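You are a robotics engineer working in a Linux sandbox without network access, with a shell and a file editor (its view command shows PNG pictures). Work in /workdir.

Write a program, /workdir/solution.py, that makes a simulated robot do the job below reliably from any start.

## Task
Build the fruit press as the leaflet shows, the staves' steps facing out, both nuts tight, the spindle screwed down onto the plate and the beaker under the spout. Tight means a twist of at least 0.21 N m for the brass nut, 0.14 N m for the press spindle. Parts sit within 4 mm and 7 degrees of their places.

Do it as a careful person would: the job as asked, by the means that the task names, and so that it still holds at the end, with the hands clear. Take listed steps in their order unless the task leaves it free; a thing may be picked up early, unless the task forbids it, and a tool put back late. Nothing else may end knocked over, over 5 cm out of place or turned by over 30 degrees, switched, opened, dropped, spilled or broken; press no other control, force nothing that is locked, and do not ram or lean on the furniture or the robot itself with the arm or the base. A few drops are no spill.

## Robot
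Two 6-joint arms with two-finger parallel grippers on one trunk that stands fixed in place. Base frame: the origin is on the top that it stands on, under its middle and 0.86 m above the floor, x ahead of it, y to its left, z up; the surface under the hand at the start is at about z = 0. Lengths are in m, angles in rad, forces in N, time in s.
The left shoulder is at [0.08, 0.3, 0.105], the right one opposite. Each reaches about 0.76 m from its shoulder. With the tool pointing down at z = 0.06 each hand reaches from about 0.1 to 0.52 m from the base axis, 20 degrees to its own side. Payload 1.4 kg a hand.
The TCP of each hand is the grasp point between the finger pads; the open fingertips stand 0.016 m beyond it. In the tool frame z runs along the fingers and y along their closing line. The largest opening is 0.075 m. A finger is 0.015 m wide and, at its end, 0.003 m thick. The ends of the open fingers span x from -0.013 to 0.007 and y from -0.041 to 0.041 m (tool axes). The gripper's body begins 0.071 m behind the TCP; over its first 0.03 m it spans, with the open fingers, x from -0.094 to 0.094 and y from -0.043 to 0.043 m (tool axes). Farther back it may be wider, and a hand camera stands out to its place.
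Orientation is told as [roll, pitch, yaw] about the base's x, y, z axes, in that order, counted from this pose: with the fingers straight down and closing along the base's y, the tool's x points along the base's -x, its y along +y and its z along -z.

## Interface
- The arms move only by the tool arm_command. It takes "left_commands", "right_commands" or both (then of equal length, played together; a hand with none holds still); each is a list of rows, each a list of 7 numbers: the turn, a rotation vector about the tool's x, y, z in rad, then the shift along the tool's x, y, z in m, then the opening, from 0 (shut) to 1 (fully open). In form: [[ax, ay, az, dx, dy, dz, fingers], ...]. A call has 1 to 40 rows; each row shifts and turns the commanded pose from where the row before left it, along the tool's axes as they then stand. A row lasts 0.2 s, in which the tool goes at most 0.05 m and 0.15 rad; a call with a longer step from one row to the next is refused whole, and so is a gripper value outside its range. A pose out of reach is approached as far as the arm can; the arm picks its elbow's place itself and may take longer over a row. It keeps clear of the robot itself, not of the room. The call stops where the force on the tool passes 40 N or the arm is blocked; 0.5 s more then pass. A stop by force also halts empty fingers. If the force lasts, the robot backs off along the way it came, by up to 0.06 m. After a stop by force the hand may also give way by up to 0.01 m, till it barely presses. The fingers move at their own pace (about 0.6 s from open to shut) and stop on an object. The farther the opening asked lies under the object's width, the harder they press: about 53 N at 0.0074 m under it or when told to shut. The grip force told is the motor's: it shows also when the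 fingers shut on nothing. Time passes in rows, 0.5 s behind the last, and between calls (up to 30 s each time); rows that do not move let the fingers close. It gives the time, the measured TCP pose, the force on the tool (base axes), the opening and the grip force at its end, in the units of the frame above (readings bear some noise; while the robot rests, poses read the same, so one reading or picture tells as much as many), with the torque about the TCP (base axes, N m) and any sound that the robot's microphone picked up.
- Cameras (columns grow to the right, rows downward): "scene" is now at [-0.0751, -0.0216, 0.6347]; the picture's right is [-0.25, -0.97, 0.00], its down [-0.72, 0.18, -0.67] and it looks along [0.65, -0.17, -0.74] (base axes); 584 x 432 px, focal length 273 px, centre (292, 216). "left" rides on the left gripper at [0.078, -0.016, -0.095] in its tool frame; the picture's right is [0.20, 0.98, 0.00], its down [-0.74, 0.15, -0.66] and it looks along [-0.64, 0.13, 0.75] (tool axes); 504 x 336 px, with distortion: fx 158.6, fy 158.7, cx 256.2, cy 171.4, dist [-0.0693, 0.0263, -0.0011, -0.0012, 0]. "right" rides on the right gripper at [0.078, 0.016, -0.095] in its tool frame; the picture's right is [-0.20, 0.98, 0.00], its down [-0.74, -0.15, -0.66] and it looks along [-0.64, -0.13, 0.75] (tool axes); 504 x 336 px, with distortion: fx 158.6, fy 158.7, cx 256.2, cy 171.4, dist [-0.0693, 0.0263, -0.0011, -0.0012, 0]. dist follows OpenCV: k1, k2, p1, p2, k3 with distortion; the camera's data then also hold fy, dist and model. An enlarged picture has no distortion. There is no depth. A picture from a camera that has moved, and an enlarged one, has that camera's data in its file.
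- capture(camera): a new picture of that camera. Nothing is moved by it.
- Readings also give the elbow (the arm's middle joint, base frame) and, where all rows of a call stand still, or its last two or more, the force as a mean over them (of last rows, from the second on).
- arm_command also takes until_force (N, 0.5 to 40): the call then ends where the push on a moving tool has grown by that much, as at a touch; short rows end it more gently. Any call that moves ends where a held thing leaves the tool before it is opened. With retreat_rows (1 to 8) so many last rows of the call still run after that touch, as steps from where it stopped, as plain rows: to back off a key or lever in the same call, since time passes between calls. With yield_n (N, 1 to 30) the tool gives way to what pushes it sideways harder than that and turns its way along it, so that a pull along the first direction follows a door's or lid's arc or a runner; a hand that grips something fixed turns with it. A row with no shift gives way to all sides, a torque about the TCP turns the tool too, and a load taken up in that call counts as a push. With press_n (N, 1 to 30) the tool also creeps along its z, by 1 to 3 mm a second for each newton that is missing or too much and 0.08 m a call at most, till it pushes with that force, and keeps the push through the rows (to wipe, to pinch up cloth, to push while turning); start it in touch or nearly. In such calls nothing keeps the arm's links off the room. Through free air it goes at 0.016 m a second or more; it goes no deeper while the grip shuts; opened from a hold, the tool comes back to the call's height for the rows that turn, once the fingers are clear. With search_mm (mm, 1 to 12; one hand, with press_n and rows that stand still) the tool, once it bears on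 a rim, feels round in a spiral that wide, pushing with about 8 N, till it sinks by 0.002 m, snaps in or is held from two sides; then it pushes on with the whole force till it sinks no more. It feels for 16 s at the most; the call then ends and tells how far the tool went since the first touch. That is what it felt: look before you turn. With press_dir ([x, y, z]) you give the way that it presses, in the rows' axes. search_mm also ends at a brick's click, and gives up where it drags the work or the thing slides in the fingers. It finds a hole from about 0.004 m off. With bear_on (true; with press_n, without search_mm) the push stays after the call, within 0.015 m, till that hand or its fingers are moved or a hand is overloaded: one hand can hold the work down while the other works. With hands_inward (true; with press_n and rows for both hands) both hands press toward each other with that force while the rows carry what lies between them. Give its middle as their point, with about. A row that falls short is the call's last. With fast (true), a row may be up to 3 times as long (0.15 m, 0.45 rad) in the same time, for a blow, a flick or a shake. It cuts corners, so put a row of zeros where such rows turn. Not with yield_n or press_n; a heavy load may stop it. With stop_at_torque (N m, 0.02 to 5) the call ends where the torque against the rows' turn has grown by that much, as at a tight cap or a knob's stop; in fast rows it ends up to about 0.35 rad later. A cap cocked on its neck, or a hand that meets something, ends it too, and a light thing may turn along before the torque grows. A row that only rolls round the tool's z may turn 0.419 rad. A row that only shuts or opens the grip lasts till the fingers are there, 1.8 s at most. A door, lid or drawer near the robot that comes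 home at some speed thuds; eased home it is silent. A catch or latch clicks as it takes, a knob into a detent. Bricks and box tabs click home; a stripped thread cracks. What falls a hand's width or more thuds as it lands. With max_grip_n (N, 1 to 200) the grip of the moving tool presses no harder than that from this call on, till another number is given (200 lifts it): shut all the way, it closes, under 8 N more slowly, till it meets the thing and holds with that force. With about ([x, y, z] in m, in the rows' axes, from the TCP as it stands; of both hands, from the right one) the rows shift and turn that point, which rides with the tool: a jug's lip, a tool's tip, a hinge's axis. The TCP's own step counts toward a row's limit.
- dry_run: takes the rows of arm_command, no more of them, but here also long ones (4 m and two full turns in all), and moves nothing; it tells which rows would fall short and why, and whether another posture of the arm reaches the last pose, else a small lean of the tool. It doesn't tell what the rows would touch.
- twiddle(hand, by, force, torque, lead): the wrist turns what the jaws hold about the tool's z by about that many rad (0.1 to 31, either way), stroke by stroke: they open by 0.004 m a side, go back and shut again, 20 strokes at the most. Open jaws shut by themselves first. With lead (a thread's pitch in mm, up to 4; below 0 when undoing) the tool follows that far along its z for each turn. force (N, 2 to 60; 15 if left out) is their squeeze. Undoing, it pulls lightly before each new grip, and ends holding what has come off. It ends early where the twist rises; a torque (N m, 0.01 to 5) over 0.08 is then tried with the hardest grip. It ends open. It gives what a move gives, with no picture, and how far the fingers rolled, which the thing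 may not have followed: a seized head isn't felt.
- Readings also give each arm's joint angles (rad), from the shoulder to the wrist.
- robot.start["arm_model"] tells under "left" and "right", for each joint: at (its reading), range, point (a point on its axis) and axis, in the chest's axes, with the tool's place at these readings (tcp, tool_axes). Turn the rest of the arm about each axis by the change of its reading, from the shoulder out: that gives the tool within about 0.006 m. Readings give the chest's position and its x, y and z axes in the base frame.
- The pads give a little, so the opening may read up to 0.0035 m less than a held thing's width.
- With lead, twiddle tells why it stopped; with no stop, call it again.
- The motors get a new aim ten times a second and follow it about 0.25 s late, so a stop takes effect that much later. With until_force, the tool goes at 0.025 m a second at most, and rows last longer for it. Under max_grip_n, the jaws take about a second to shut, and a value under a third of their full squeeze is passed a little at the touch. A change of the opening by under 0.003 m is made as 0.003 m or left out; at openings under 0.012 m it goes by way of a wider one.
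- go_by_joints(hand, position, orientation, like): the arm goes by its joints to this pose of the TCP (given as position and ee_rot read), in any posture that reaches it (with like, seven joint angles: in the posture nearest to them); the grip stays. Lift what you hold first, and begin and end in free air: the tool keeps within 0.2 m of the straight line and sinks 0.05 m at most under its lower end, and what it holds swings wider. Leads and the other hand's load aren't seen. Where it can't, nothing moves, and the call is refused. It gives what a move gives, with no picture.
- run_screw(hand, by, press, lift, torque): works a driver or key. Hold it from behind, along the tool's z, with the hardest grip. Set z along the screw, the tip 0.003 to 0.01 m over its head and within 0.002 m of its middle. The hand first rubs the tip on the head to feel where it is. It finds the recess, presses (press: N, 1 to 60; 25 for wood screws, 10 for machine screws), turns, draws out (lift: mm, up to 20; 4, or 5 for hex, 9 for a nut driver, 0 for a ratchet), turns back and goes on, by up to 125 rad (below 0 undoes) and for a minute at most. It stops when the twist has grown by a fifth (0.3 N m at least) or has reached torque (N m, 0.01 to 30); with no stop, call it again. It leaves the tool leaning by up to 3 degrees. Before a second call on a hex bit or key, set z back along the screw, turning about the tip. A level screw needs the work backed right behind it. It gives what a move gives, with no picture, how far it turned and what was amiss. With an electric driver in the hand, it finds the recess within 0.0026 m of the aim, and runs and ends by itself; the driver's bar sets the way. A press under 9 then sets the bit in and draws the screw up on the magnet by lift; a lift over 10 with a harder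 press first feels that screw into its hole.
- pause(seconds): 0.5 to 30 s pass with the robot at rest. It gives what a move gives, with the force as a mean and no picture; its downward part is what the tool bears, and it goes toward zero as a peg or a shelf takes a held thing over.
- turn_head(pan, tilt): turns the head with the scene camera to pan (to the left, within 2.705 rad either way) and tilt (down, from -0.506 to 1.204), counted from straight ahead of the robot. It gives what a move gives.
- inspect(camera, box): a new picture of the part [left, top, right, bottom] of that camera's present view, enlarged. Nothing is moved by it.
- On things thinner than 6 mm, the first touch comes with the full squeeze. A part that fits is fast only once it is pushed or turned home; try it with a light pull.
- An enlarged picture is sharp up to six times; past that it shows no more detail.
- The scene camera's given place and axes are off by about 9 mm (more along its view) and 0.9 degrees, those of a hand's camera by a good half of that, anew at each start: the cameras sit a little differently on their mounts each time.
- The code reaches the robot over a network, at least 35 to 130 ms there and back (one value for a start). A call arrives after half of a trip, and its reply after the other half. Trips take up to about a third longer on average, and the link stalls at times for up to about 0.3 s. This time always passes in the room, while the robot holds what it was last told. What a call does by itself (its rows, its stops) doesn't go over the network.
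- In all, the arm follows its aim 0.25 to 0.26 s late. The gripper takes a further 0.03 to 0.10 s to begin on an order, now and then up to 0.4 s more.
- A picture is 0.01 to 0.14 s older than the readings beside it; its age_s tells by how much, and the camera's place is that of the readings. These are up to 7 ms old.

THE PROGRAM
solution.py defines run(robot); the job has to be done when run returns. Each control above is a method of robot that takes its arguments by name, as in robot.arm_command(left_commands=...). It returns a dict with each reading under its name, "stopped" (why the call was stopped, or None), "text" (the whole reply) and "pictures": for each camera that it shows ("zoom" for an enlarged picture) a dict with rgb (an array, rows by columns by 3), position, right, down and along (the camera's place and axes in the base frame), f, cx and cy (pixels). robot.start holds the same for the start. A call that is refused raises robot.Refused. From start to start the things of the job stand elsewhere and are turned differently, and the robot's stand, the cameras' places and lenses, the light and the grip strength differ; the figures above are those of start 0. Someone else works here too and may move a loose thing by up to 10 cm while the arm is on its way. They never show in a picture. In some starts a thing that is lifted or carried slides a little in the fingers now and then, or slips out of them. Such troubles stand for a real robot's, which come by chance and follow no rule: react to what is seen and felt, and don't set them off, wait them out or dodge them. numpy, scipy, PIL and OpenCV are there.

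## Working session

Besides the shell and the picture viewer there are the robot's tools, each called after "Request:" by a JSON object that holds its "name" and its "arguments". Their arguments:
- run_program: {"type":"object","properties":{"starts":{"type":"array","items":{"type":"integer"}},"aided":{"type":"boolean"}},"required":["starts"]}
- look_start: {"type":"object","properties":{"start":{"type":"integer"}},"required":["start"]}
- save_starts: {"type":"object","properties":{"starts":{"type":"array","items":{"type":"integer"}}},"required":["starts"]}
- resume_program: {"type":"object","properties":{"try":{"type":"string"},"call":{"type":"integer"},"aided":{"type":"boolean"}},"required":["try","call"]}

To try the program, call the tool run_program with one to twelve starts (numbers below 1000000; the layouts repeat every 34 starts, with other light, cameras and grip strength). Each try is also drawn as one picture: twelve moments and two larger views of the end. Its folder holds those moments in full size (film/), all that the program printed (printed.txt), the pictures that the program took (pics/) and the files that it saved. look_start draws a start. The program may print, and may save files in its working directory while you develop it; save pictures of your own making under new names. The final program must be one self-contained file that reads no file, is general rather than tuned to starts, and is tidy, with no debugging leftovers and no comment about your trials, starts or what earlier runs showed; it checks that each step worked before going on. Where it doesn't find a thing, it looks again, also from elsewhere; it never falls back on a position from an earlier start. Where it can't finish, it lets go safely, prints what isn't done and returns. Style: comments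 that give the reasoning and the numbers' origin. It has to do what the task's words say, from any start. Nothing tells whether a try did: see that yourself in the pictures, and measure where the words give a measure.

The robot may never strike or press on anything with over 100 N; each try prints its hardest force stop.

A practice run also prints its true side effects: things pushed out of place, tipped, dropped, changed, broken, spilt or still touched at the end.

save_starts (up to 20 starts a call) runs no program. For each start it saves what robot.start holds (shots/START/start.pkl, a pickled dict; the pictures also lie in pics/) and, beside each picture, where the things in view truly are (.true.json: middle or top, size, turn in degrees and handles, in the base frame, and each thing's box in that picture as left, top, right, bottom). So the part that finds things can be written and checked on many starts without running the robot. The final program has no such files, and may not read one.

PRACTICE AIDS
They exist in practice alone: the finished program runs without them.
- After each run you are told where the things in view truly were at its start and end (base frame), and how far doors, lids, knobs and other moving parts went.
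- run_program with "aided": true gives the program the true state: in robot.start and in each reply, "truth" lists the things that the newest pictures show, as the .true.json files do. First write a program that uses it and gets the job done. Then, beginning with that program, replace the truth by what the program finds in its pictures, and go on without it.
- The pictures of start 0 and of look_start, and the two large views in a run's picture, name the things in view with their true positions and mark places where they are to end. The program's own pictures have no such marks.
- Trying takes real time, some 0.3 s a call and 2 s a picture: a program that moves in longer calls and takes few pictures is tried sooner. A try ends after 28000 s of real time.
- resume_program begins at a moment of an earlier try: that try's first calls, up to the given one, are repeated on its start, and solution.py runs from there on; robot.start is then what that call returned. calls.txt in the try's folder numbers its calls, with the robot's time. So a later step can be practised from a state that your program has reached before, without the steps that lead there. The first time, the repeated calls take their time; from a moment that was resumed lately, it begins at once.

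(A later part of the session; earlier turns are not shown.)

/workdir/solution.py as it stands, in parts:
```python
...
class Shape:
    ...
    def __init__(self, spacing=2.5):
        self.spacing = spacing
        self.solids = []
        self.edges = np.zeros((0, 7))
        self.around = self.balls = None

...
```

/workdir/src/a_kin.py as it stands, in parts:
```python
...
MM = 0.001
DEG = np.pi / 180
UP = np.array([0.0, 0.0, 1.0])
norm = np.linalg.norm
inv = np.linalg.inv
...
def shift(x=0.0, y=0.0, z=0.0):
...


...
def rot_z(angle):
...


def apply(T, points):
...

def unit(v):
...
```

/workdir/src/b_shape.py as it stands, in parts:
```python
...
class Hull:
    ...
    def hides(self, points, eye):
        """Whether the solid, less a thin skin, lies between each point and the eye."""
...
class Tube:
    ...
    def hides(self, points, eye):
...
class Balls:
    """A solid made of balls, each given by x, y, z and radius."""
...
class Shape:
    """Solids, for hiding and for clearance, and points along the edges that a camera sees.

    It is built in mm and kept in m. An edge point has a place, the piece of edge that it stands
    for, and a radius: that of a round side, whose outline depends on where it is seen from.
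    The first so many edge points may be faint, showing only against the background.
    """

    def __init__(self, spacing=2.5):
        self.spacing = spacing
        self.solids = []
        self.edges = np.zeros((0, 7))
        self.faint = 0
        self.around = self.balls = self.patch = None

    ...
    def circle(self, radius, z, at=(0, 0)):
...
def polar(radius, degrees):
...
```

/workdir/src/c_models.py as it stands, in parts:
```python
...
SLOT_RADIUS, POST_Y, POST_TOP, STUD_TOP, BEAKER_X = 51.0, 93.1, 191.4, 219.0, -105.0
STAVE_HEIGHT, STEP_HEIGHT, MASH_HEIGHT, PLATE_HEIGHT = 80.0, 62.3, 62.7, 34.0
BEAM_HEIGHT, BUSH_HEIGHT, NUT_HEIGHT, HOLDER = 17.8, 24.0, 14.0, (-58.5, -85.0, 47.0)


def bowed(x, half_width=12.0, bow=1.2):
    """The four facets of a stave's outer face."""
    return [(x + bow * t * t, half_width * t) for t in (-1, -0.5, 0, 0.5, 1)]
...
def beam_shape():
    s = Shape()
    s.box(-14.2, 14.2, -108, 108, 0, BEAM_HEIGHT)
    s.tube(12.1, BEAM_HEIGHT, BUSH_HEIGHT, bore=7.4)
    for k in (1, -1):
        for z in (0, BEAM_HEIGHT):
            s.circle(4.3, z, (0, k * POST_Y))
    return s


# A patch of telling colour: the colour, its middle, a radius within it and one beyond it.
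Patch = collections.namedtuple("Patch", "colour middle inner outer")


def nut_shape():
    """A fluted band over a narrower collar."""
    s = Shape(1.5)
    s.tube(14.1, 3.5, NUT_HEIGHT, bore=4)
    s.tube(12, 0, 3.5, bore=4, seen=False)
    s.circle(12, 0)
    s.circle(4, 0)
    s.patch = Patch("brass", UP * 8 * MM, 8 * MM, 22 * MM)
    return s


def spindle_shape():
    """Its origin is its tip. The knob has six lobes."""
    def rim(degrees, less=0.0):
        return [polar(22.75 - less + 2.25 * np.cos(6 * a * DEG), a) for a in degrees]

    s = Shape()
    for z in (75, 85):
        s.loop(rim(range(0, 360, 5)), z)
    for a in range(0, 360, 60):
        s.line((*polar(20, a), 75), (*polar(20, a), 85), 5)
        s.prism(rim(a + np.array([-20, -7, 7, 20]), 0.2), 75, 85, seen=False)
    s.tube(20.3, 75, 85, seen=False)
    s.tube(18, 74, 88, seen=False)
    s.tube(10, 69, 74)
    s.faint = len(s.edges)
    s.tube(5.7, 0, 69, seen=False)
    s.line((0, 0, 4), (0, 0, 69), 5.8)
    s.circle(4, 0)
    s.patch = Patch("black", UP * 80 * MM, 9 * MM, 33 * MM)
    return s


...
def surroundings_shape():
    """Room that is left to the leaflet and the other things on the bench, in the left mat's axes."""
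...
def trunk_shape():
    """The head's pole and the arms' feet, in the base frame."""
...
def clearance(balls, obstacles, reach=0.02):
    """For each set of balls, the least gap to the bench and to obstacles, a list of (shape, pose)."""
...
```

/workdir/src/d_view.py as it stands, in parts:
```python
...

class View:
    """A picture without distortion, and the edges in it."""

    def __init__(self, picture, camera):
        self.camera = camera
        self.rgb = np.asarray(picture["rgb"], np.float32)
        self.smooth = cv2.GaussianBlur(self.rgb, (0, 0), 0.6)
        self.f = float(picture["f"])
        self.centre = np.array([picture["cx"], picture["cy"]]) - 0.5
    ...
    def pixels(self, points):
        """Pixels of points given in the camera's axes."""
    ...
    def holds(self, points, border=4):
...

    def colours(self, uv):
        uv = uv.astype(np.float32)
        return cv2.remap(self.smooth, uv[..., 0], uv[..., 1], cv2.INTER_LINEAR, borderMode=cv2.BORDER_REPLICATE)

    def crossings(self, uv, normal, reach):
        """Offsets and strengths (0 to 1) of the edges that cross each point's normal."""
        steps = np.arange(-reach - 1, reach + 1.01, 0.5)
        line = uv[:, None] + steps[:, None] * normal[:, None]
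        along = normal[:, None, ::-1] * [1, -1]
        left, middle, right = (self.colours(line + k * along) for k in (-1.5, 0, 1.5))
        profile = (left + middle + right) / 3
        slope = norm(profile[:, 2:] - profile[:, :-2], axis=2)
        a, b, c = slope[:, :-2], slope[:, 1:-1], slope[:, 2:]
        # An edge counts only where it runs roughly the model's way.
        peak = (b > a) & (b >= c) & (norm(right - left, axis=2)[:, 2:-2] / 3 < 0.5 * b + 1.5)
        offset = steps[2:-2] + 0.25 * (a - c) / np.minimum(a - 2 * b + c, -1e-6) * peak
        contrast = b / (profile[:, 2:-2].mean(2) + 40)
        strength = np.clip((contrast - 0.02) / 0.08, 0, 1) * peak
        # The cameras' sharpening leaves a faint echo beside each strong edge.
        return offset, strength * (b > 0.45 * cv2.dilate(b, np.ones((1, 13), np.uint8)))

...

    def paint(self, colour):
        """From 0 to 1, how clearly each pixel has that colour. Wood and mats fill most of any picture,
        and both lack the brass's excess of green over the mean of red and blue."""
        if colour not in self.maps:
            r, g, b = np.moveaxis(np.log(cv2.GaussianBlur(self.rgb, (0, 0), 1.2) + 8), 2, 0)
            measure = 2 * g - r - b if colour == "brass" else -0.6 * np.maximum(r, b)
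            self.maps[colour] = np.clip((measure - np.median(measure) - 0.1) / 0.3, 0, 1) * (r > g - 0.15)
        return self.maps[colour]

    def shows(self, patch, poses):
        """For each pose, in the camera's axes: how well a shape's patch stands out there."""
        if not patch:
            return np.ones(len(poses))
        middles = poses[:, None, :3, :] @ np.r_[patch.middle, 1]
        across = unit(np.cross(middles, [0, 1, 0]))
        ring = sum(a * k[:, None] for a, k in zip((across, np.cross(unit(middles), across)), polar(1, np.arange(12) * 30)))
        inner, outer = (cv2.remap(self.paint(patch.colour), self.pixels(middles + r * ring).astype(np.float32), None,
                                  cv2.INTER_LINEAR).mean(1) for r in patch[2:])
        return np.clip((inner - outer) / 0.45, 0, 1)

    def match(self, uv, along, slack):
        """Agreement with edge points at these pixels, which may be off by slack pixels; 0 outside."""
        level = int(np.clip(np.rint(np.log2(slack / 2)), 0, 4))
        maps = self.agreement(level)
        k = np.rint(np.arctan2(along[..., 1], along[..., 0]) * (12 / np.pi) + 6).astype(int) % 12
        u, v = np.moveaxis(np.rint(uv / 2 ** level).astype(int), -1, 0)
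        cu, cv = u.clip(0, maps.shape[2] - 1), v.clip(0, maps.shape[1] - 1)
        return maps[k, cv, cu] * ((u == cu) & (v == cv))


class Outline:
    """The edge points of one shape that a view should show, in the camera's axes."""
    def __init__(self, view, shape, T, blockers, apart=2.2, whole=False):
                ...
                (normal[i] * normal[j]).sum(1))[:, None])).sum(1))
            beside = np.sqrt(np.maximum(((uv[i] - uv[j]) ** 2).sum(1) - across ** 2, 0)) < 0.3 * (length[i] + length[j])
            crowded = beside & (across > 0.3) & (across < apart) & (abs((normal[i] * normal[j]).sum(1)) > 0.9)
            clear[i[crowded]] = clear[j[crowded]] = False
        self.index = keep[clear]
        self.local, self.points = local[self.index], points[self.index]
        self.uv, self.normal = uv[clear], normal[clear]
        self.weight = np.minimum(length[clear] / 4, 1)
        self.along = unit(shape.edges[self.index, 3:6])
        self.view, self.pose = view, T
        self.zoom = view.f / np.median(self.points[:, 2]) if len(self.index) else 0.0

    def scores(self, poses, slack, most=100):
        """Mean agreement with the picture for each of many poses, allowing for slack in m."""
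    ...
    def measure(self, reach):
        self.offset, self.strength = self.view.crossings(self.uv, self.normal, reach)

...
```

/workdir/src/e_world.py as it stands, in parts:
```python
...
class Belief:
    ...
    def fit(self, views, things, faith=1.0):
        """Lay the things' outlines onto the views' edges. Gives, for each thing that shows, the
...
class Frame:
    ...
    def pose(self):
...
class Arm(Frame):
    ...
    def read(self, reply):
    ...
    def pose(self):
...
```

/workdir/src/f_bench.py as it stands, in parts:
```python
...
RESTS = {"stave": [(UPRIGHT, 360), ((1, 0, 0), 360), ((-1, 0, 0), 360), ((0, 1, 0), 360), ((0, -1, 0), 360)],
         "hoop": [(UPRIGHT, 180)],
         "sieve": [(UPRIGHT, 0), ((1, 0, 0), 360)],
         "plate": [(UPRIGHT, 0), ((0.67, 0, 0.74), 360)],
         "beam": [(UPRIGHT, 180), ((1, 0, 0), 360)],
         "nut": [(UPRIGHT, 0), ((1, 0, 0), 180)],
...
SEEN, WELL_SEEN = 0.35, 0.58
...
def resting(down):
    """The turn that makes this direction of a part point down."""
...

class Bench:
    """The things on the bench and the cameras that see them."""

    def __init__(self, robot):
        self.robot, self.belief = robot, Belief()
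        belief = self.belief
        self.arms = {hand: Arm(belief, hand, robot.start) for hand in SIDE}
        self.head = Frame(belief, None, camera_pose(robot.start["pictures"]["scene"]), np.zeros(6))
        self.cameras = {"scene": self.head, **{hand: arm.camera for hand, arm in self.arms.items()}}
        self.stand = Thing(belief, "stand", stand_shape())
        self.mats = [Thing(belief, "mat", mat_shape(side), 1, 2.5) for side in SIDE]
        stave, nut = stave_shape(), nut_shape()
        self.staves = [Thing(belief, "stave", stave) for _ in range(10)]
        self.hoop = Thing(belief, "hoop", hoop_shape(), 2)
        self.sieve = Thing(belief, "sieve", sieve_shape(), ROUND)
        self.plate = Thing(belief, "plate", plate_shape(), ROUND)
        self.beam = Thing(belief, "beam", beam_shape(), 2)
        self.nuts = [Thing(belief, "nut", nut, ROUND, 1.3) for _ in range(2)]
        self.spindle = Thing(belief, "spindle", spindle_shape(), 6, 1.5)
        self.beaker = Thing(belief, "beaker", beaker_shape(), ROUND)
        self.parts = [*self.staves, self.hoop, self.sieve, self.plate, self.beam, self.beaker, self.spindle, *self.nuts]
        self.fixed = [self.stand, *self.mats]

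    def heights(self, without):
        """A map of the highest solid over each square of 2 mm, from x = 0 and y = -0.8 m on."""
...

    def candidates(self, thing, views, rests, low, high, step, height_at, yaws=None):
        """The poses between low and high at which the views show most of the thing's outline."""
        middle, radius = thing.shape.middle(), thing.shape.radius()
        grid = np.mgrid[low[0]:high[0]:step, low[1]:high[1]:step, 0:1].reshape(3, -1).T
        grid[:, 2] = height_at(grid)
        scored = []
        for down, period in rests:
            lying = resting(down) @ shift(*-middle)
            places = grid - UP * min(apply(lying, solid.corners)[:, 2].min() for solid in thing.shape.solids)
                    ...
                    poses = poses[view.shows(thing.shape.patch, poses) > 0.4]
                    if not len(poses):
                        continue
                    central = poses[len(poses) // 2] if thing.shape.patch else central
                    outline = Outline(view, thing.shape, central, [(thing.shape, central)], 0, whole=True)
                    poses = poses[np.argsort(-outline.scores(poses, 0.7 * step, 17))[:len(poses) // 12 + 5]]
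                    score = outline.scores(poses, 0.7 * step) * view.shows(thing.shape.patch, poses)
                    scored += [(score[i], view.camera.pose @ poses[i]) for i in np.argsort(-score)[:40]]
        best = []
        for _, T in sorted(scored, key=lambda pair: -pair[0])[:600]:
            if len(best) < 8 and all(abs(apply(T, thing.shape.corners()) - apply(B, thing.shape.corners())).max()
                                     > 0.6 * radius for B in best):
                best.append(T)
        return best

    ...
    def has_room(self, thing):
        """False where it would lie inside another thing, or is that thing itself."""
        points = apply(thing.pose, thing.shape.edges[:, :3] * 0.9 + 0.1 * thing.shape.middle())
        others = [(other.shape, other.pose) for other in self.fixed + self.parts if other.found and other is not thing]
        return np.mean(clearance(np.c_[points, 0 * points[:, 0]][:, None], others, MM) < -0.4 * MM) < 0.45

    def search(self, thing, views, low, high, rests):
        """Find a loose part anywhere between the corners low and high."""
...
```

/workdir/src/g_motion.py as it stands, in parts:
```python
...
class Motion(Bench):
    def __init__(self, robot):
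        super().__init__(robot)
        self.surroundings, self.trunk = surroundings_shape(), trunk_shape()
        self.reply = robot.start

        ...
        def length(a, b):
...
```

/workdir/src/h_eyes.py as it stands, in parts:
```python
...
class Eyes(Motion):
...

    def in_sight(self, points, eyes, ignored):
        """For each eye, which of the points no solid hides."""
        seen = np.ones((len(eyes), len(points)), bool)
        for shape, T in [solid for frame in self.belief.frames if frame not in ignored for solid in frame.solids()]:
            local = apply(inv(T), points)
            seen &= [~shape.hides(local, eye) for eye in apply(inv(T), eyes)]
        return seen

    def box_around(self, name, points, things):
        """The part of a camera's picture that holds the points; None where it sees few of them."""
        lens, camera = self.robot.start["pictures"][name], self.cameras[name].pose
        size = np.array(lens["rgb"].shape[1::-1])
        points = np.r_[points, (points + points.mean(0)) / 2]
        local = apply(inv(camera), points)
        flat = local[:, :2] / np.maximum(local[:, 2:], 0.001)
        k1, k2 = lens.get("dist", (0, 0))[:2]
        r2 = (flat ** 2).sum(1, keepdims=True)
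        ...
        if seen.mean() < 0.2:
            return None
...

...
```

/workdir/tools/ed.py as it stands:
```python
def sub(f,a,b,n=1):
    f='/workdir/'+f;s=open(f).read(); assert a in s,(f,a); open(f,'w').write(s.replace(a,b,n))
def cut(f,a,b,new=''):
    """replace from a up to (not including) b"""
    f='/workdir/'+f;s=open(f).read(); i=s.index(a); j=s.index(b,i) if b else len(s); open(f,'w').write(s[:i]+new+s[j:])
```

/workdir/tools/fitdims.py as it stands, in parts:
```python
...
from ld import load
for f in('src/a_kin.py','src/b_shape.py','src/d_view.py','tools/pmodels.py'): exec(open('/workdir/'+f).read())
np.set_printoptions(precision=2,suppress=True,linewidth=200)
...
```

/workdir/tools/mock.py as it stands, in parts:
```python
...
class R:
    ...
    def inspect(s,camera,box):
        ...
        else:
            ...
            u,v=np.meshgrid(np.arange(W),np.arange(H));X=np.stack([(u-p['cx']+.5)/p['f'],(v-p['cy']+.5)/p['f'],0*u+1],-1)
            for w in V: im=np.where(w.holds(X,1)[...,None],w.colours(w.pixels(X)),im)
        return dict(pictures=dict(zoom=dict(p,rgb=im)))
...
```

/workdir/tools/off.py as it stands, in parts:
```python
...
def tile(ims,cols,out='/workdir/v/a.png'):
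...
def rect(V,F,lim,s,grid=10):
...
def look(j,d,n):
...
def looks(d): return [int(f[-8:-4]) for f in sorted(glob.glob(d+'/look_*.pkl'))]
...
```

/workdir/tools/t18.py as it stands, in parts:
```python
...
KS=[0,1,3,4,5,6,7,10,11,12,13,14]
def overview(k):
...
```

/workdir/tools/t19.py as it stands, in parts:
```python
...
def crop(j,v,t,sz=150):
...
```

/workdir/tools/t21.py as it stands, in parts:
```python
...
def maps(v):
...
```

View /workdir/v/a.png

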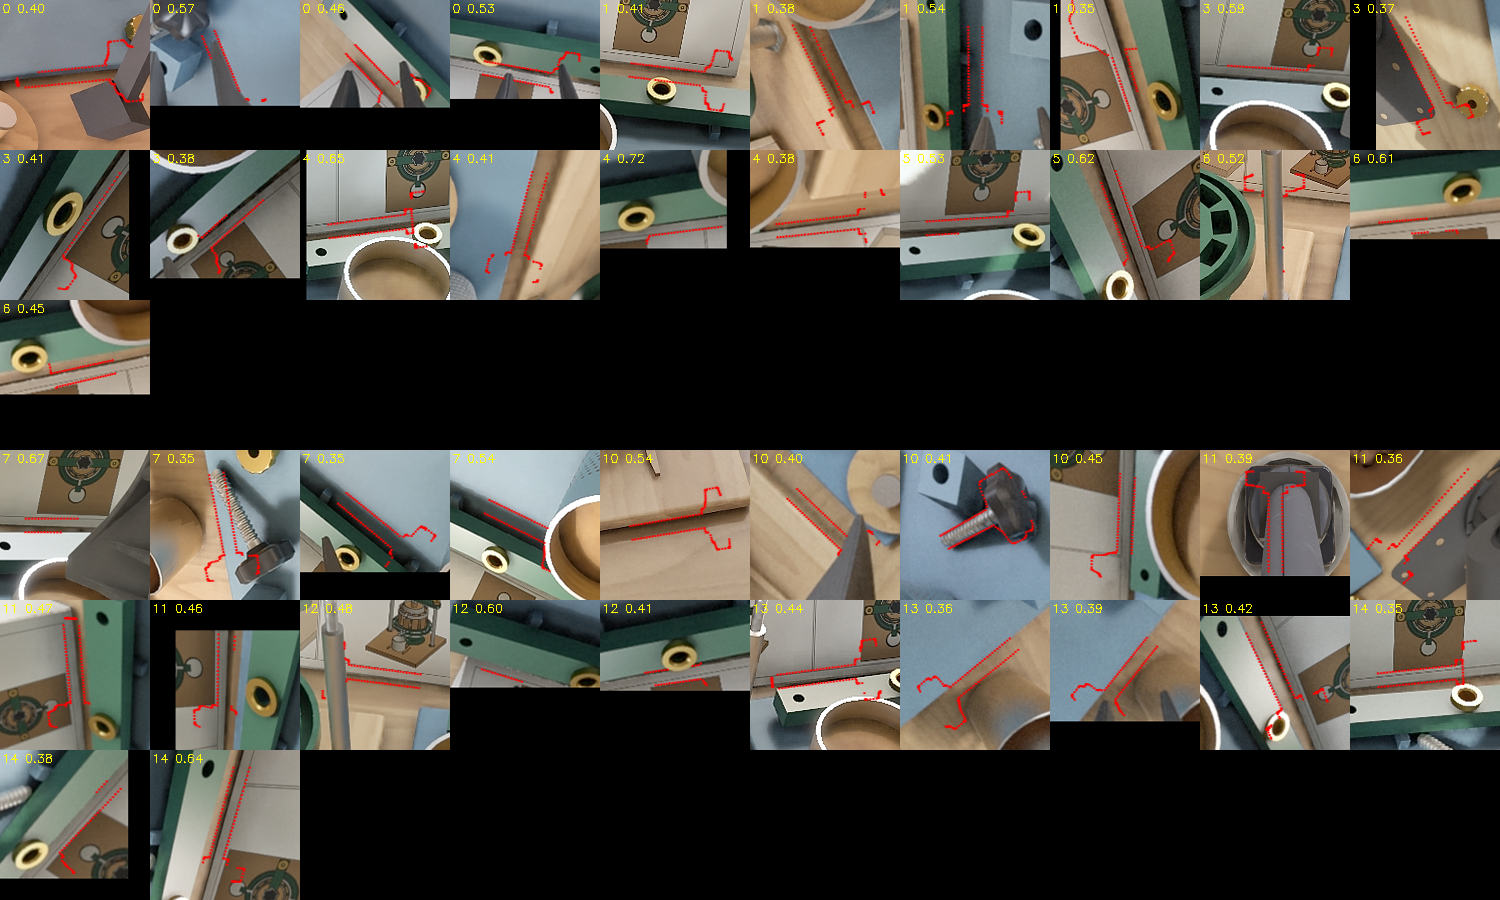

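```bash
cd /workdir && python - <<'E'
exec(open('tools/ed.py').read())
sub('src/b_shape.py','''    The first so many edge points may be faint, showing only against the background.
''','''    The first so many edge points may be faint, showing only against the background; the others
    may have a ripple of some length, like a thread.
''')
sub('src/b_shape.py','self.faint = 0\n','self.faint, self.ripple = 0, 0.0\n')
sub('src/c_models.py','''    s.patch = Patch("brass", UP * 8 * MM, 8 * MM, 22 * MM)
''','''    s.patch, s.ripple = Patch("brass", UP * 8 * MM, 8 * MM, 22 * MM), 5 * MM
''')
sub('src/c_models.py','''    s.patch = Patch("black", UP * 80 * MM, 9 * MM, 33 * MM)
''','''    s.patch, s.ripple = Patch("black", UP * 80 * MM, 8 * MM, 33 * MM), SPINDLE_PITCH * MM
''')
sub('src/c_models.py','''(-58.5, -85.0, 47.0)
''','''(-58.5, -85.0, 47.0)
NUT_PITCH, SPINDLE_PITCH = 1.25, 4.0
# A patch of telling colour: the colour, its middle, a radius within it and one beyond it.
Patch = collections.namedtuple("Patch", "colour middle inner outer")
''')
cut('src/c_models.py','''# A patch of telling colour: the colour, its middle, a radius within it and one beyond it.
Patch = collections.namedtuple("Patch", "colour middle inner outer")


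def nut''','def nut_shape')
sub('src/c_models.py','''            s.circle(4.3, z, (0, k * POST_Y))
''','''            s.circle(4.3, z, (0, k * POST_Y))
    s.patch = Patch("brass", UP * 22 * MM, 9 * MM, 22 * MM)
''')
sub('src/d_view.py','def crossings(self, uv, normal, reach):','def crossings(self, uv, normal, reach, ripple):')
sub('src/d_view.py','''        along = normal[:, None, ::-1] * [1, -1]
        left, middle, right = (self.colours(line + k * along) for k in (-1.5, 0, 1.5))
''','''        # Three samples, each a third of a ripple from the next, average it out.
        along = normal[:, None, ::-1] * [1, -1] * np.maximum(ripple / 3, 1.5)[:, None, None]
        left, middle, right = (self.colours(line + k * along) for k in (-1, 0, 1))
''')
sub('src/d_view.py','''        peak = (b > a) & (b >= c) & (norm(right - left, axis=2)[:, 2:-2] / 3 < 0.5 * b + 1.5)
''','''        lengthwise = norm(right - left, axis=2)[:, 2:-2] / 3 * (ripple[:, None] == 0)
        peak = (b > a) & (b >= c) & (lengthwise < 0.5 * b + 1.5)
''')
sub('src/d_view.py','''        self.along = unit(shape.edges[self.index, 3:6])
''','''        self.along = unit(shape.edges[self.index, 3:6])
        self.ripple = shape.ripple * (self.index >= shape.faint) * length[clear] / norm(shape.edges[self.index, 3:6], axis=1)
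''')
sub('src/d_view.py','self.view.crossings(self.uv, self.normal, reach)','self.view.crossings(self.uv, self.normal, reach, self.ripple)')
sub('src/d_view.py','''else -0.6 * np.maximum(r, b)
            self.maps[colour] = np.clip((measure - np.median(measure) - 0.1) / 0.3, 0, 1) * (r > g - 0.15)
''','''else -np.maximum(r, b) - abs(r - b)
            none, full = (0.1, 0.4) if colour == "brass" else (0.6, 1.2)
            self.maps[colour] = np.clip((measure - np.median(measure) - none) / (full - none), 0, 1) * (r > g - 0.2)
''')
cut('src/d_view.py','    def shows(','        across = unit','''    def shows(self, patch, places):
        """For each place, in the camera's axes: how well such a patch stands out there."""
        middles = places[:, None]
''')
sub('src/d_view.py','return np.clip((inner - outer) / 0.45, 0, 1)','return inner - 0.8 * outer')
s=open('src/h_eyes.py').read();i=s.index('    def in_sight');j=s.index('    def box_around');ins=s[i:j];open('src/h_eyes.py','w').write(s[:i]+s[j:])
sub('src/g_motion.py','''        self.surroundings, self.trunk = surroundings_shape(), trunk_shape()
''','')
sub('src/f_bench.py','''        self.fixed = [self.stand, *self.mats]
''','''        self.fixed = [self.stand, *self.mats]
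        self.surroundings, self.trunk = surroundings_shape(), trunk_shape()
''')
cut('src/f_bench.py','    def candidates(','        best = []',ins+'''    def likely(self, thing, view, places):
        """Those of the places at which the view could be showing the thing, or its patch if it has one."""
        back, eye, patch = inv(view.camera.pose), view.camera.pose[:3, 3], thing.shape.patch
        places = places[view.holds(apply(back, places))]
        if patch and len(places):
            places = places[view.shows(patch, apply(back, places)) > 0.3]
            for other in self.parts:
                if other.found and other.shape.patch and other.shape.patch.colour == patch.colour:
                    known = Balls(np.r_[apply(other.pose, other.shape.patch.middle), 0.018][None])
                    places = places[~known.hides(2 * places - eye, eye)]
        return places[self.in_sight(places, [eye], [])[0]]

    def candidates(self, thing, views, rests, low, high, step, height_at, yaws=None):
        """The poses between low and high at which the views show most of the thing's outline."""
        patch, radius = thing.shape.patch, thing.shape.radius()
        middle = patch.middle if patch else thing.shape.middle()
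        grid = np.mgrid[low[0]:high[0]:step, low[1]:high[1]:step, 0:1].reshape(3, -1).T
        grid[:, 2] = height_at(grid)
        scored = []
        for down, period in rests:
            lying = resting(down) @ shift(*-middle)
            places = grid - UP * min(apply(lying, solid.corners)[:, 2].min() for solid in thing.shape.solids)
            count = int(period * DEG * radius / (1.5 * step)) + 1
            for view in views:
                back, here = inv(view.camera.pose), self.likely(thing, view, places)
                for yaw in (np.arange(count) * period * DEG / count if yaws is None else yaws) if len(here) else ():
                    turned = rot_z(yaw) @ lying
                    central = back @ shift(*np.median(here, 0)) @ turned
                    outline = Outline(view, thing.shape, central, [(thing.shape, central)], 0, whole=True)
                    poses = pose(central[:3, :3], apply(back, here + turned[:3, 3]))
                    poses = poses[np.argsort(-outline.scores(poses, 0.7 * step, 17))[:len(poses) // 12 + 15]]
                    score = outline.scores(poses, 0.7 * step)
                    if patch:
                        score *= 0.5 + view.shows(patch, poses[:, :3] @ np.r_[middle, 1])
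                    scored += [(score[i], view.camera.pose @ poses[i]) for i in np.argsort(-score)[:40]]
''')
sub('src/f_bench.py','''        return np.mean(clearance(''','''        if self.mats[0].found:
            others += [(self.surroundings, self.mats[0].pose), (self.trunk, np.eye(4))]
        return np.mean(clearance(''')
E
bash tools/r19
```

```text
0 8s s0.46(-19,179)90 0.39(-89,62)125 0.61(-200,-95)0 0.50(-260,-36)0 0.52(-123,109)63 
   SP s0.49(44,22)71 0.35(-111,-123)67 0.59(36,38)80
1 7s s0.56(-213,-35)4 s0.50(-263,-28)1 0.55(-213,-34)0 0.45(-262,-29)0 0.51(-212,-40)0 0.44(-261,-34)0 0.47(-212,-36)1 0.40(20,-95)127 0.37(-39,71)112 
   SP s0.36(-1,9)76 0.36(-118,-24)178 0.45(0,-17)76
3 7s s0.60(-167,-51)1 s0.47(-233,-64)65 0.64(-166,-51)1 0.57(-251,-70)2 0.57(-166,-51)1 0.47(-251,-69)0 0.54(-166,-51)1 0.41(-45,101)59 0.47(-12,83)46 
   SP s0.45(78,94)74 0.60(75,-1)74 0.43(76,41)72
4 7s s0.71(-181,-73)3 s0.65(-257,-14)2 0.66(-181,-73)2 0.54(-257,-15)1 0.58(-182,-73)3 0.44(-234,-16)75 0.40(5,-23)52 0.46(-32,80)51 
   SP s0.46(-149,151)61 0.39(-46,-47)75
5 8s s0.62(-264,22)2 s0.49(-220,-81)1 0.52(-264,22)0 0.62(-220,-82)0 0.49(-264,21)0 0.49(-265,20)0 
   SP s0.35(-1,5)75 0.39(-14,-78)74
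6 7s s0.65(-204,-79)3 s0.62(14,48)122 0.50(-271,-51)0 0.49(-33,42)114 0.57(-203,-79)2 0.45(-36,70)52 0.60(-6,66)39 
   SP s0.48(-234,-36)62 0.63(41,-58)75
7 6s s0.47(-251,-53)1 s0.40(-194,-81)0 0.59(-194,-82)2 0.56(-251,-53)1 0.43(-41,66)55 0.48(-40,85)54 
   SP 0.36(-130,-115)75 0.46(-1,-43)75
10 7s s0.71(-188,-45)3 s0.65(-271,-3)2 0.55(-188,-46)1 0.48(-271,-3)0 0.61(-188,-46)0 0.48(-271,-4)0 0.59(-188,-46)0 0.41(-22,27)114 0.37(-21,50)58 
   SP 0.42(-81,-60)75 0.52(73,60)74
11 7s s0.49(-238,-29)1 s0.38(-237,-85)0 0.47(-234,-28)33 0.50(-235,-30)33 0.36(-233,-85)29 
   SP s0.41(11,10)70 0.37(-186,-143)68
12 6s s0.62(-197,-23)3 s0.60(-242,-70)91 0.63(-197,-23)0 0.56(-243,-71)90 0.50(-197,-23)1 0.55(-246,-70)90 
   SP s0.49(-232,-86)70 0.38(-1,-41)76 0.47(6,9)73
13 7s s0.63(-171,-6)2 s0.56(-259,-31)1 0.54(-171,-6)0 0.48(-258,-31)1 0.48(-170,-6)1 0.51(-171,-5)0 0.43(11,-59)115 0.38(-172,-4)0 
   SP 0.37(-122,-129)76 0.40(78,42)71
14 7s s0.70(-173,-95)2 s0.70(-169,-46)3 0.66(-169,-46)0 0.59(-172,-95)1 0.55(-169,-46)0 0.53(-173,-94)0 0.50(-169,-46)0 0.41(11,93)56 
   SP 0.45(1,42)75 0.36(-19,16)75
```

View /workdir/v/a.png

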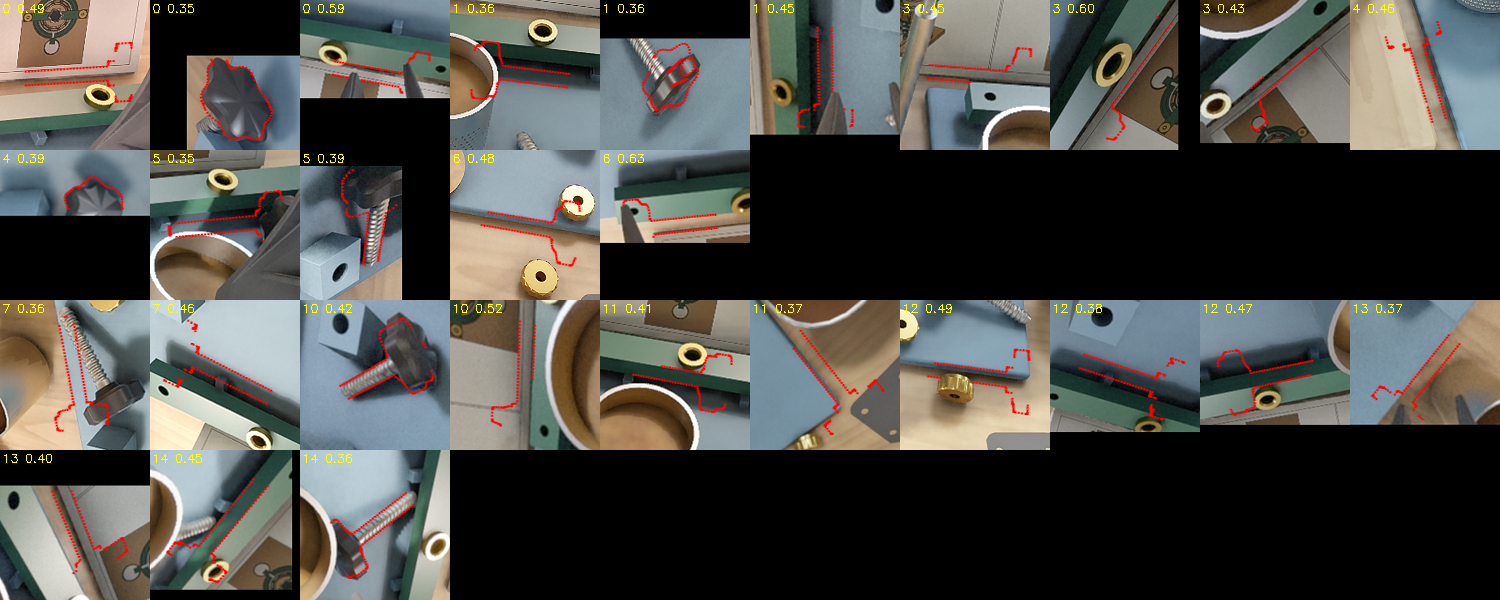

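```bash
cd /workdir/tools && cat > t21.py <<'E'
from t18 import *
def maps(v,dist):
    L=np.log(cv2.GaussianBlur(v.rgb,(0,0),1.2)+8);r,g,b=np.moveaxis(L,-1,0)
    m=np.maximum(r,b);dark=np.clip((np.median(m)-m-0.25)/0.4,0,1)*np.clip((0.45-abs(r-b))/0.25,0,1)*(r>g-.2)
    p=v.f*.004/dist;G=np.log(v.rgb.mean(2)+8);h=cv2.GaussianBlur(G,(0,0),max(p/10,.4))-cv2.GaussianBlur(G,(0,0),p/3)
    e=cv2.GaussianBlur(abs(h),(0,0),p/3);k=cv2.getStructuringElement(2,(int(1.8*p)|1,)*2);e=cv2.morphologyEx(e,cv2.MORPH_OPEN,k)
    return np.dstack([dark*255,e/.08*255,v.rgb.mean(2)*.6])
ims=[]
for k in KS:
    j,d,N=overview(k);V=look(j,d,looks(d)[0])[0]
    for v in V: v.rgb=maps(v,.75)
    R=lambda V:rect(V,j.mats[1].pose@shift(z=.02)@rot_z(-np.pi/2),(-90,190,-200,60),.55,1000)
    ims.append(R(V))
    for n in N:
        v=look(j,d,n)[0][0];v.rgb=maps(v,.27);ims.append(R([v]))
tile(ims,10)
E
rm ../v/a.png; timeout 300 python t21.py
```

```text
(no output)
```

View /workdir/v/a.png

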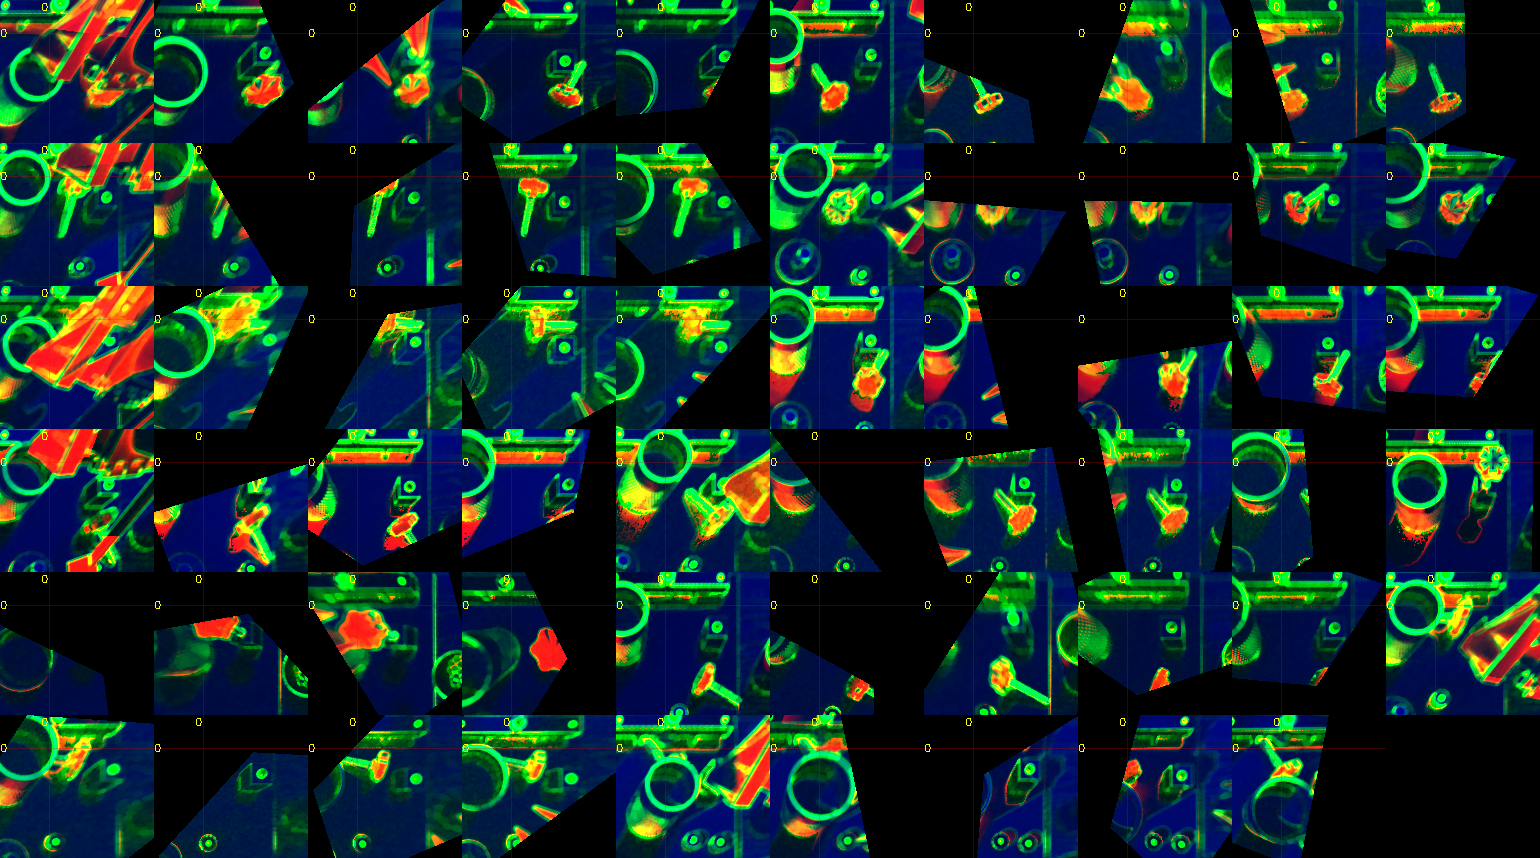

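```bash
cd /workdir && python - <<'E'
exec(open('tools/ed.py').read())
sub('src/b_shape.py','self.around = self.balls = self.patch = None','self.around = self.balls = None')
sub('src/c_models.py','''    s.patch, s.ripple = Patch("brass", UP * 8 * MM, 8 * MM, 22 * MM), 5 * MM
''','''    s.ripple = 5 * MM
''')
sub('src/c_models.py','''    s.patch, s.ripple = Patch("black", UP * 80 * MM, 8 * MM, 33 * MM), SPINDLE_PITCH * MM
''','''    s.ripple = SPINDLE_PITCH * MM
''')
sub('src/c_models.py','''# A patch of telling colour: the colour, its middle, a radius within it and one beyond it.
Patch = collections.namedtuple("Patch", "colour middle inner outer")
''','')
sub('src/c_models.py','''    s.patch = Patch("brass", UP * 22 * MM, 9 * MM, 22 * MM)
''','')
cut('src/d_view.py','    def paint(','    def match(','''    def brass(self, poses):
        """From 0 to 1, how clearly a patch of brass as large as a nut lies at each pose. Wood and mats
        fill most of any picture, and both lack the brass's excess of green over the mean of red and blue."""
        if "brass" not in self.maps:
            r, g, b = np.moveaxis(np.log(cv2.GaussianBlur(self.rgb, (0, 0), 1.2) + 8), 2, 0)
            excess = 2 * g - r - b
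            self.maps["brass"] = np.clip((excess - np.median(excess) - 0.1) / 0.3, 0, 1) * (r > g - 0.15)
        middles = poses[:, None, :3] @ (0, 0, 8 * MM, 1)
        across = unit(np.cross(middles, [0, 1, 0]))
        x, y = polar(1, np.arange(12)[:, None] * 30)
        ring = x * across + y * np.cross(unit(middles), across)
        inner, outer = (sample(self.maps["brass"], self.pixels(middles + r * ring)).mean(1) for r in (8 * MM, 21 * MM))
        return np.clip(2 * inner - 3 * outer, 0, 1)

    def thread(self, poses):
        """From 0 to 1, how clearly stripes of the spindle's pitch run along its shaft at each pose."""
        if "grey" not in self.maps:
            self.maps["grey"] = np.log(self.rgb.mean(2) + 15)
        z = np.arange(12, 61)
        line = poses[:, None, :3, 3] + poses[:, None, :3, 2] * z[:, None] * MM
        slopes = np.diff(sample(self.maps["grey"], self.pixels(line.astype(np.float32)))).reshape(-1, 3, 16)
        wave = abs(slopes @ np.exp(2j * np.pi * z[:16] / SPINDLE_PITCH)) / 16
        return np.clip(2.5 * wave ** 2 / ((slopes ** 2).mean(2) + 0.05 ** 2), 0, 1).mean(1)

''')
cut('src/d_view.py','    def colours(','    def crossings(')
sub('src/d_view.py','self.colours(line + k * along)','sample(self.smooth, line + k * along)')
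sub('src/d_view.py','class View:','''def sample(image, uv):
    return cv2.remap(image, uv.astype(np.float32), None, cv2.INTER_LINEAR, borderMode=cv2.BORDER_REPLICATE)


class View:''')
sub('tools/mock.py','w.colours(w.pixels(X))','sample(w.smooth,w.pixels(X))')
sub('src/f_bench.py','LEANS =','''# Clutter is easily taken for the outlines of these two, so they have to show a further sign.
SIGNS = {"nut": View.brass, "spindle": View.thread}
LEANS =''')
cut('src/f_bench.py','    def likely(','        best = []','''    def candidates(self, thing, views, rests, low, high, step, height_at, yaws=None):
        """The poses between low and high at which the views show most of the thing's outline."""
        middle, radius = thing.shape.middle(), thing.shape.radius()
        grid = np.mgrid[low[0]:high[0]:step, low[1]:high[1]:step, 0:1].reshape(3, -1).T
        grid[:, 2] = height_at(grid)
        scored = []
        for down, period in rests:
            lying = resting(down) @ shift(*-middle)
            places = grid - UP * min(apply(lying, solid.corners)[:, 2].min() for solid in thing.shape.solids)
            count = int(period * DEG * radius / (1.5 * step)) + 1
            for view in views:
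                back = inv(view.camera.pose)
                here = places[view.holds(apply(back, places))]
                here = here[self.in_sight(here, [view.camera.pose[:3, 3]], [])[0]]
                for yaw in (np.arange(count) * period * DEG / count if yaws is None else yaws) if len(here) else ():
                    turned = rot_z(yaw) @ lying
                    poses = pose(back[:3, :3] @ turned[:3, :3], apply(back, here + turned[:3, 3]))
                    poses = poses[sign(thing, view, poses) > 0.35]
                    if len(poses):
                        central = pose(poses[0, :3, :3], poses[:, :3, 3].mean(0))
                        outline = Outline(view, thing.shape, central, [(thing.shape, central)], 0, whole=True)
                        poses = poses[np.argsort(-outline.scores(poses, 0.7 * step, 17))[:len(poses) // 12 + 20]]
                        score = outline.scores(poses, 0.7 * step) * sign(thing, view, poses)
                        scored += [(score[i], view.camera.pose @ poses[i]) for i in np.argsort(-score)[:40]]
''')
sub('src/f_bench.py','class Bench:','''def sign(thing, view, poses):
    return SIGNS[thing.name](view, poses) if thing.name in SIGNS else np.ones(len(poses))


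class Bench:''')
E
bash tools/r19
```

```text
0 13s s0.66(-27,183)90 s0.73(0,168)90 0.61(-200,-95)0 0.46(-204,-87)1 0.40(33,0)1 0.38(23,0)0 0.38(-127,109)69 0.59(-133,97)63 
   SP s0.59(86,153)69 0.50(-54,-119)76 0.53(36,35)80
1 14s s0.61(-213,-35)3 s0.53(-263,-28)1 0.55(-213,-34)0 0.44(-263,-29)1 0.54(-212,-40)1 0.45(-261,-34)0 0.50(-212,-36)1 0.45(-209,-40)2 0.38(-38,72)112 0.39(11,-3)121 
   SP s0.41(41,16)74 0.35(-86,3)75 0.48(-98,-9)76 0.37(17,-18)71
3 13s s0.60(-167,-51)1 s0.53(-174,-42)1 0.64(-166,-51)1 0.56(-251,-70)2 0.54(-166,-51)1 0.47(-251,-69)2 0.54(-166,-51)0 0.42(-165,-48)1 0.37(-24,81)118 0.46(-47,100)63 
   SP 0.38(-70,-22)76 0.56(-55,-32)76 0.51(39,23)75
4 13s s0.71(-181,-73)3 s0.70(-256,-14)3 0.65(-181,-73)2 0.39(-188,-65)2 0.60(-182,-73)3 0.38(-189,-67)2 0.36(29,0)22 0.36(-34,42)111 0.41(-52,43)122 
   SP s0.40(79,-16)75 0.36(-44,-51)73
5 15s s0.63(-264,22)2 s0.59(-270,32)1 0.52(-264,22)1 0.38(-262,30)1 0.61(-220,-82)0 0.48(-264,21)0 0.46(27,2)0 0.36(-264,21)1 0.39(-76,96)78 
   SP 0.36(15,-48)81 0.42(-14,-77)74 0.43(79,-44)79
6 14s s0.42(53,183)89 s0.66(71,189)89 0.48(-271,-51)0 0.42(-267,-46)1 0.57(-203,-79)1 0.42(-208,-81)2 
   SP s0.44(-113,-92)178 0.36(-87,-105)76 0.36(85,188)69
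7 9s s0.48(48,151)89 s0.49(-251,-53)1 0.57(-194,-82)2 0.53(-251,-53)0 0.44(22,0)120 0.43(-38,70)47 0.43(-42,90)57 
   SP 0.42(-176,-115)75 0.39(76,39)162
10 13s s0.71(-188,-45)3 s0.65(-271,-4)1 0.54(-188,-46)1 0.49(-271,-3)1 0.63(-188,-46)1 0.43(-271,-4)0 0.57(-188,-46)0 0.41(-188,-46)1 0.36(-11,31)123 
   SP s0.60(-242,208)76 0.41(-81,-61)75
11 12s s0.46(-238,-29)1 s0.48(-243,-28)1 0.54(-235,-28)34 0.55(-214,-31)123 0.51(-234,-30)33 0.43(-231,-90)75 0.53(1,-16)115 0.38(46,-1)113 0.56(39,-3)118 
   SP s0.56(41,54)85 0.51(-211,-95)66
12 11s s0.62(-197,-23)3 s0.44(-205,-20)0 0.63(-197,-23)0 0.57(-243,-71)90 0.56(-197,-23)1 0.56(-242,-69)89 0.55(29,-2)26 0.37(22,0)82 0.36(-35,78)124 
   SP s0.36(-175,-109)86 0.37(82,-58)76 0.43(42,-13)77
13 13s s0.59(-171,-5)2 s0.51(-180,3)1 0.52(-171,-5)0 0.39(-175,3)0 0.50(-170,-7)0 0.49(-258,-31)1 0.51(-171,-5)0 0.47(-164,-1)3 
   SP s0.37(-232,-86)72
14 15s s0.70(-173,-95)3 s0.67(-170,-45)3 0.65(-169,-46)0 0.41(-172,-37)0 0.64(-172,-95)1 0.56(-169,-46)0 0.53(-173,-94)1 0.51(-169,-46)0 0.43(53,-11)105 
   SP 0.42(-35,16)51
```

View /workdir/v/a.png

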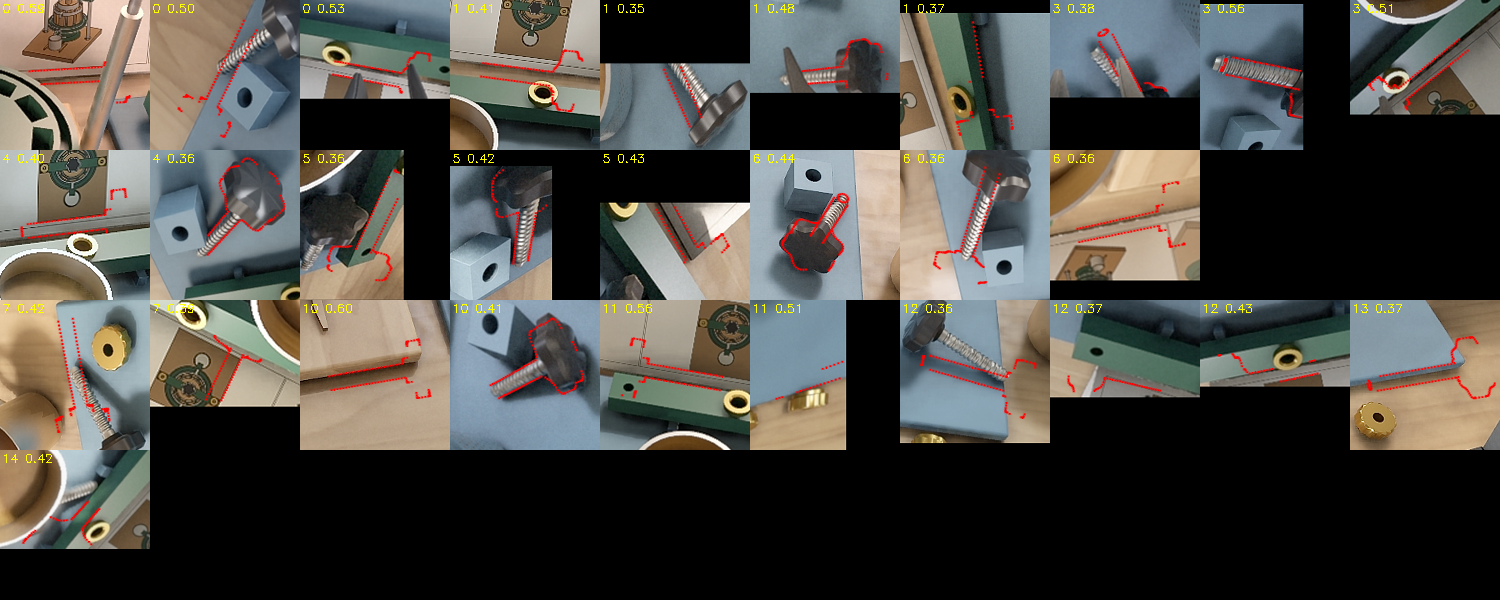

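```bash
cd /workdir/tools && cat > t22.py <<'E'
from t19 import *
for k,i,p in [(3,2,(-50,-30)),(3,3,(-50,-30)),(4,2,(-44,-51)),(1,3,(-98,-9)),(6,2,(-90,-100)),(10,1,(-81,-61)),(12,1,(-170,-110)),(7,0,(-130,-105))]:
    j,d,N=overview(k);V=look(j,d,N[i])[0];j.belief.fit(V,[j.beam,j.sieve,j.plate,j.stand]);t=j.spindle
    c=apply(j.mats[1].pose,np.r_[p,0]*MM);S=SEEN;import off;off.SEEN=0
    s=j.search(t,V,c-.025,c+.025,RESTS[t.name][:1]);im=crop(j,V[0],t,380);T=inv(j.mats[1].pose)@t.pose
    cv2.putText(im,'%d %.2f th %.2f'%(k,s,V[0].thread((inv(V[0].camera.pose)@t.pose)[None])[0]),(2,12),0,.5,(0,255,255));ims.append(im)
    print(k,T[:3,3]*1e3,apply(T,UP*.08)*1e3,T[2,:3]*100)
tile(ims,4)
E
timeout 300 python t22.py
```

```text
3 [-101.7  -21.2   15.7] [-25.6 -38.1  33.5] [-84.  -49.4  22.4]
3 [-102.   -21.3   15.7] [-26.6 -40.3  34.5] [-83.5 -49.8  23.5]
4 [-15. -82.  16.] [-69.2 -27.4  37.9] [-82.6 -49.3  27.4]
1 [-55.1  15.9  16. ] [-124.7  -18.6   34.9] [-84.6 -47.8  23.6]
6 [ -59.2 -119.    15.9] [-128.9  -86.    37.2] [-83.9 -47.6  26.6]
10 [-45.5 -37.9  15.8] [-110.6  -80.    35.7] [-83.9 -48.5  24.8]
12 [-179.1 -131.5   15.6] [-171.2  -53.8   32.8] [-84.7 -48.6  21.6]
7 [-179.  -125.3   15.8] [-118.7  -77.1   36.6] [-84.1 -47.5  26. ]
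```

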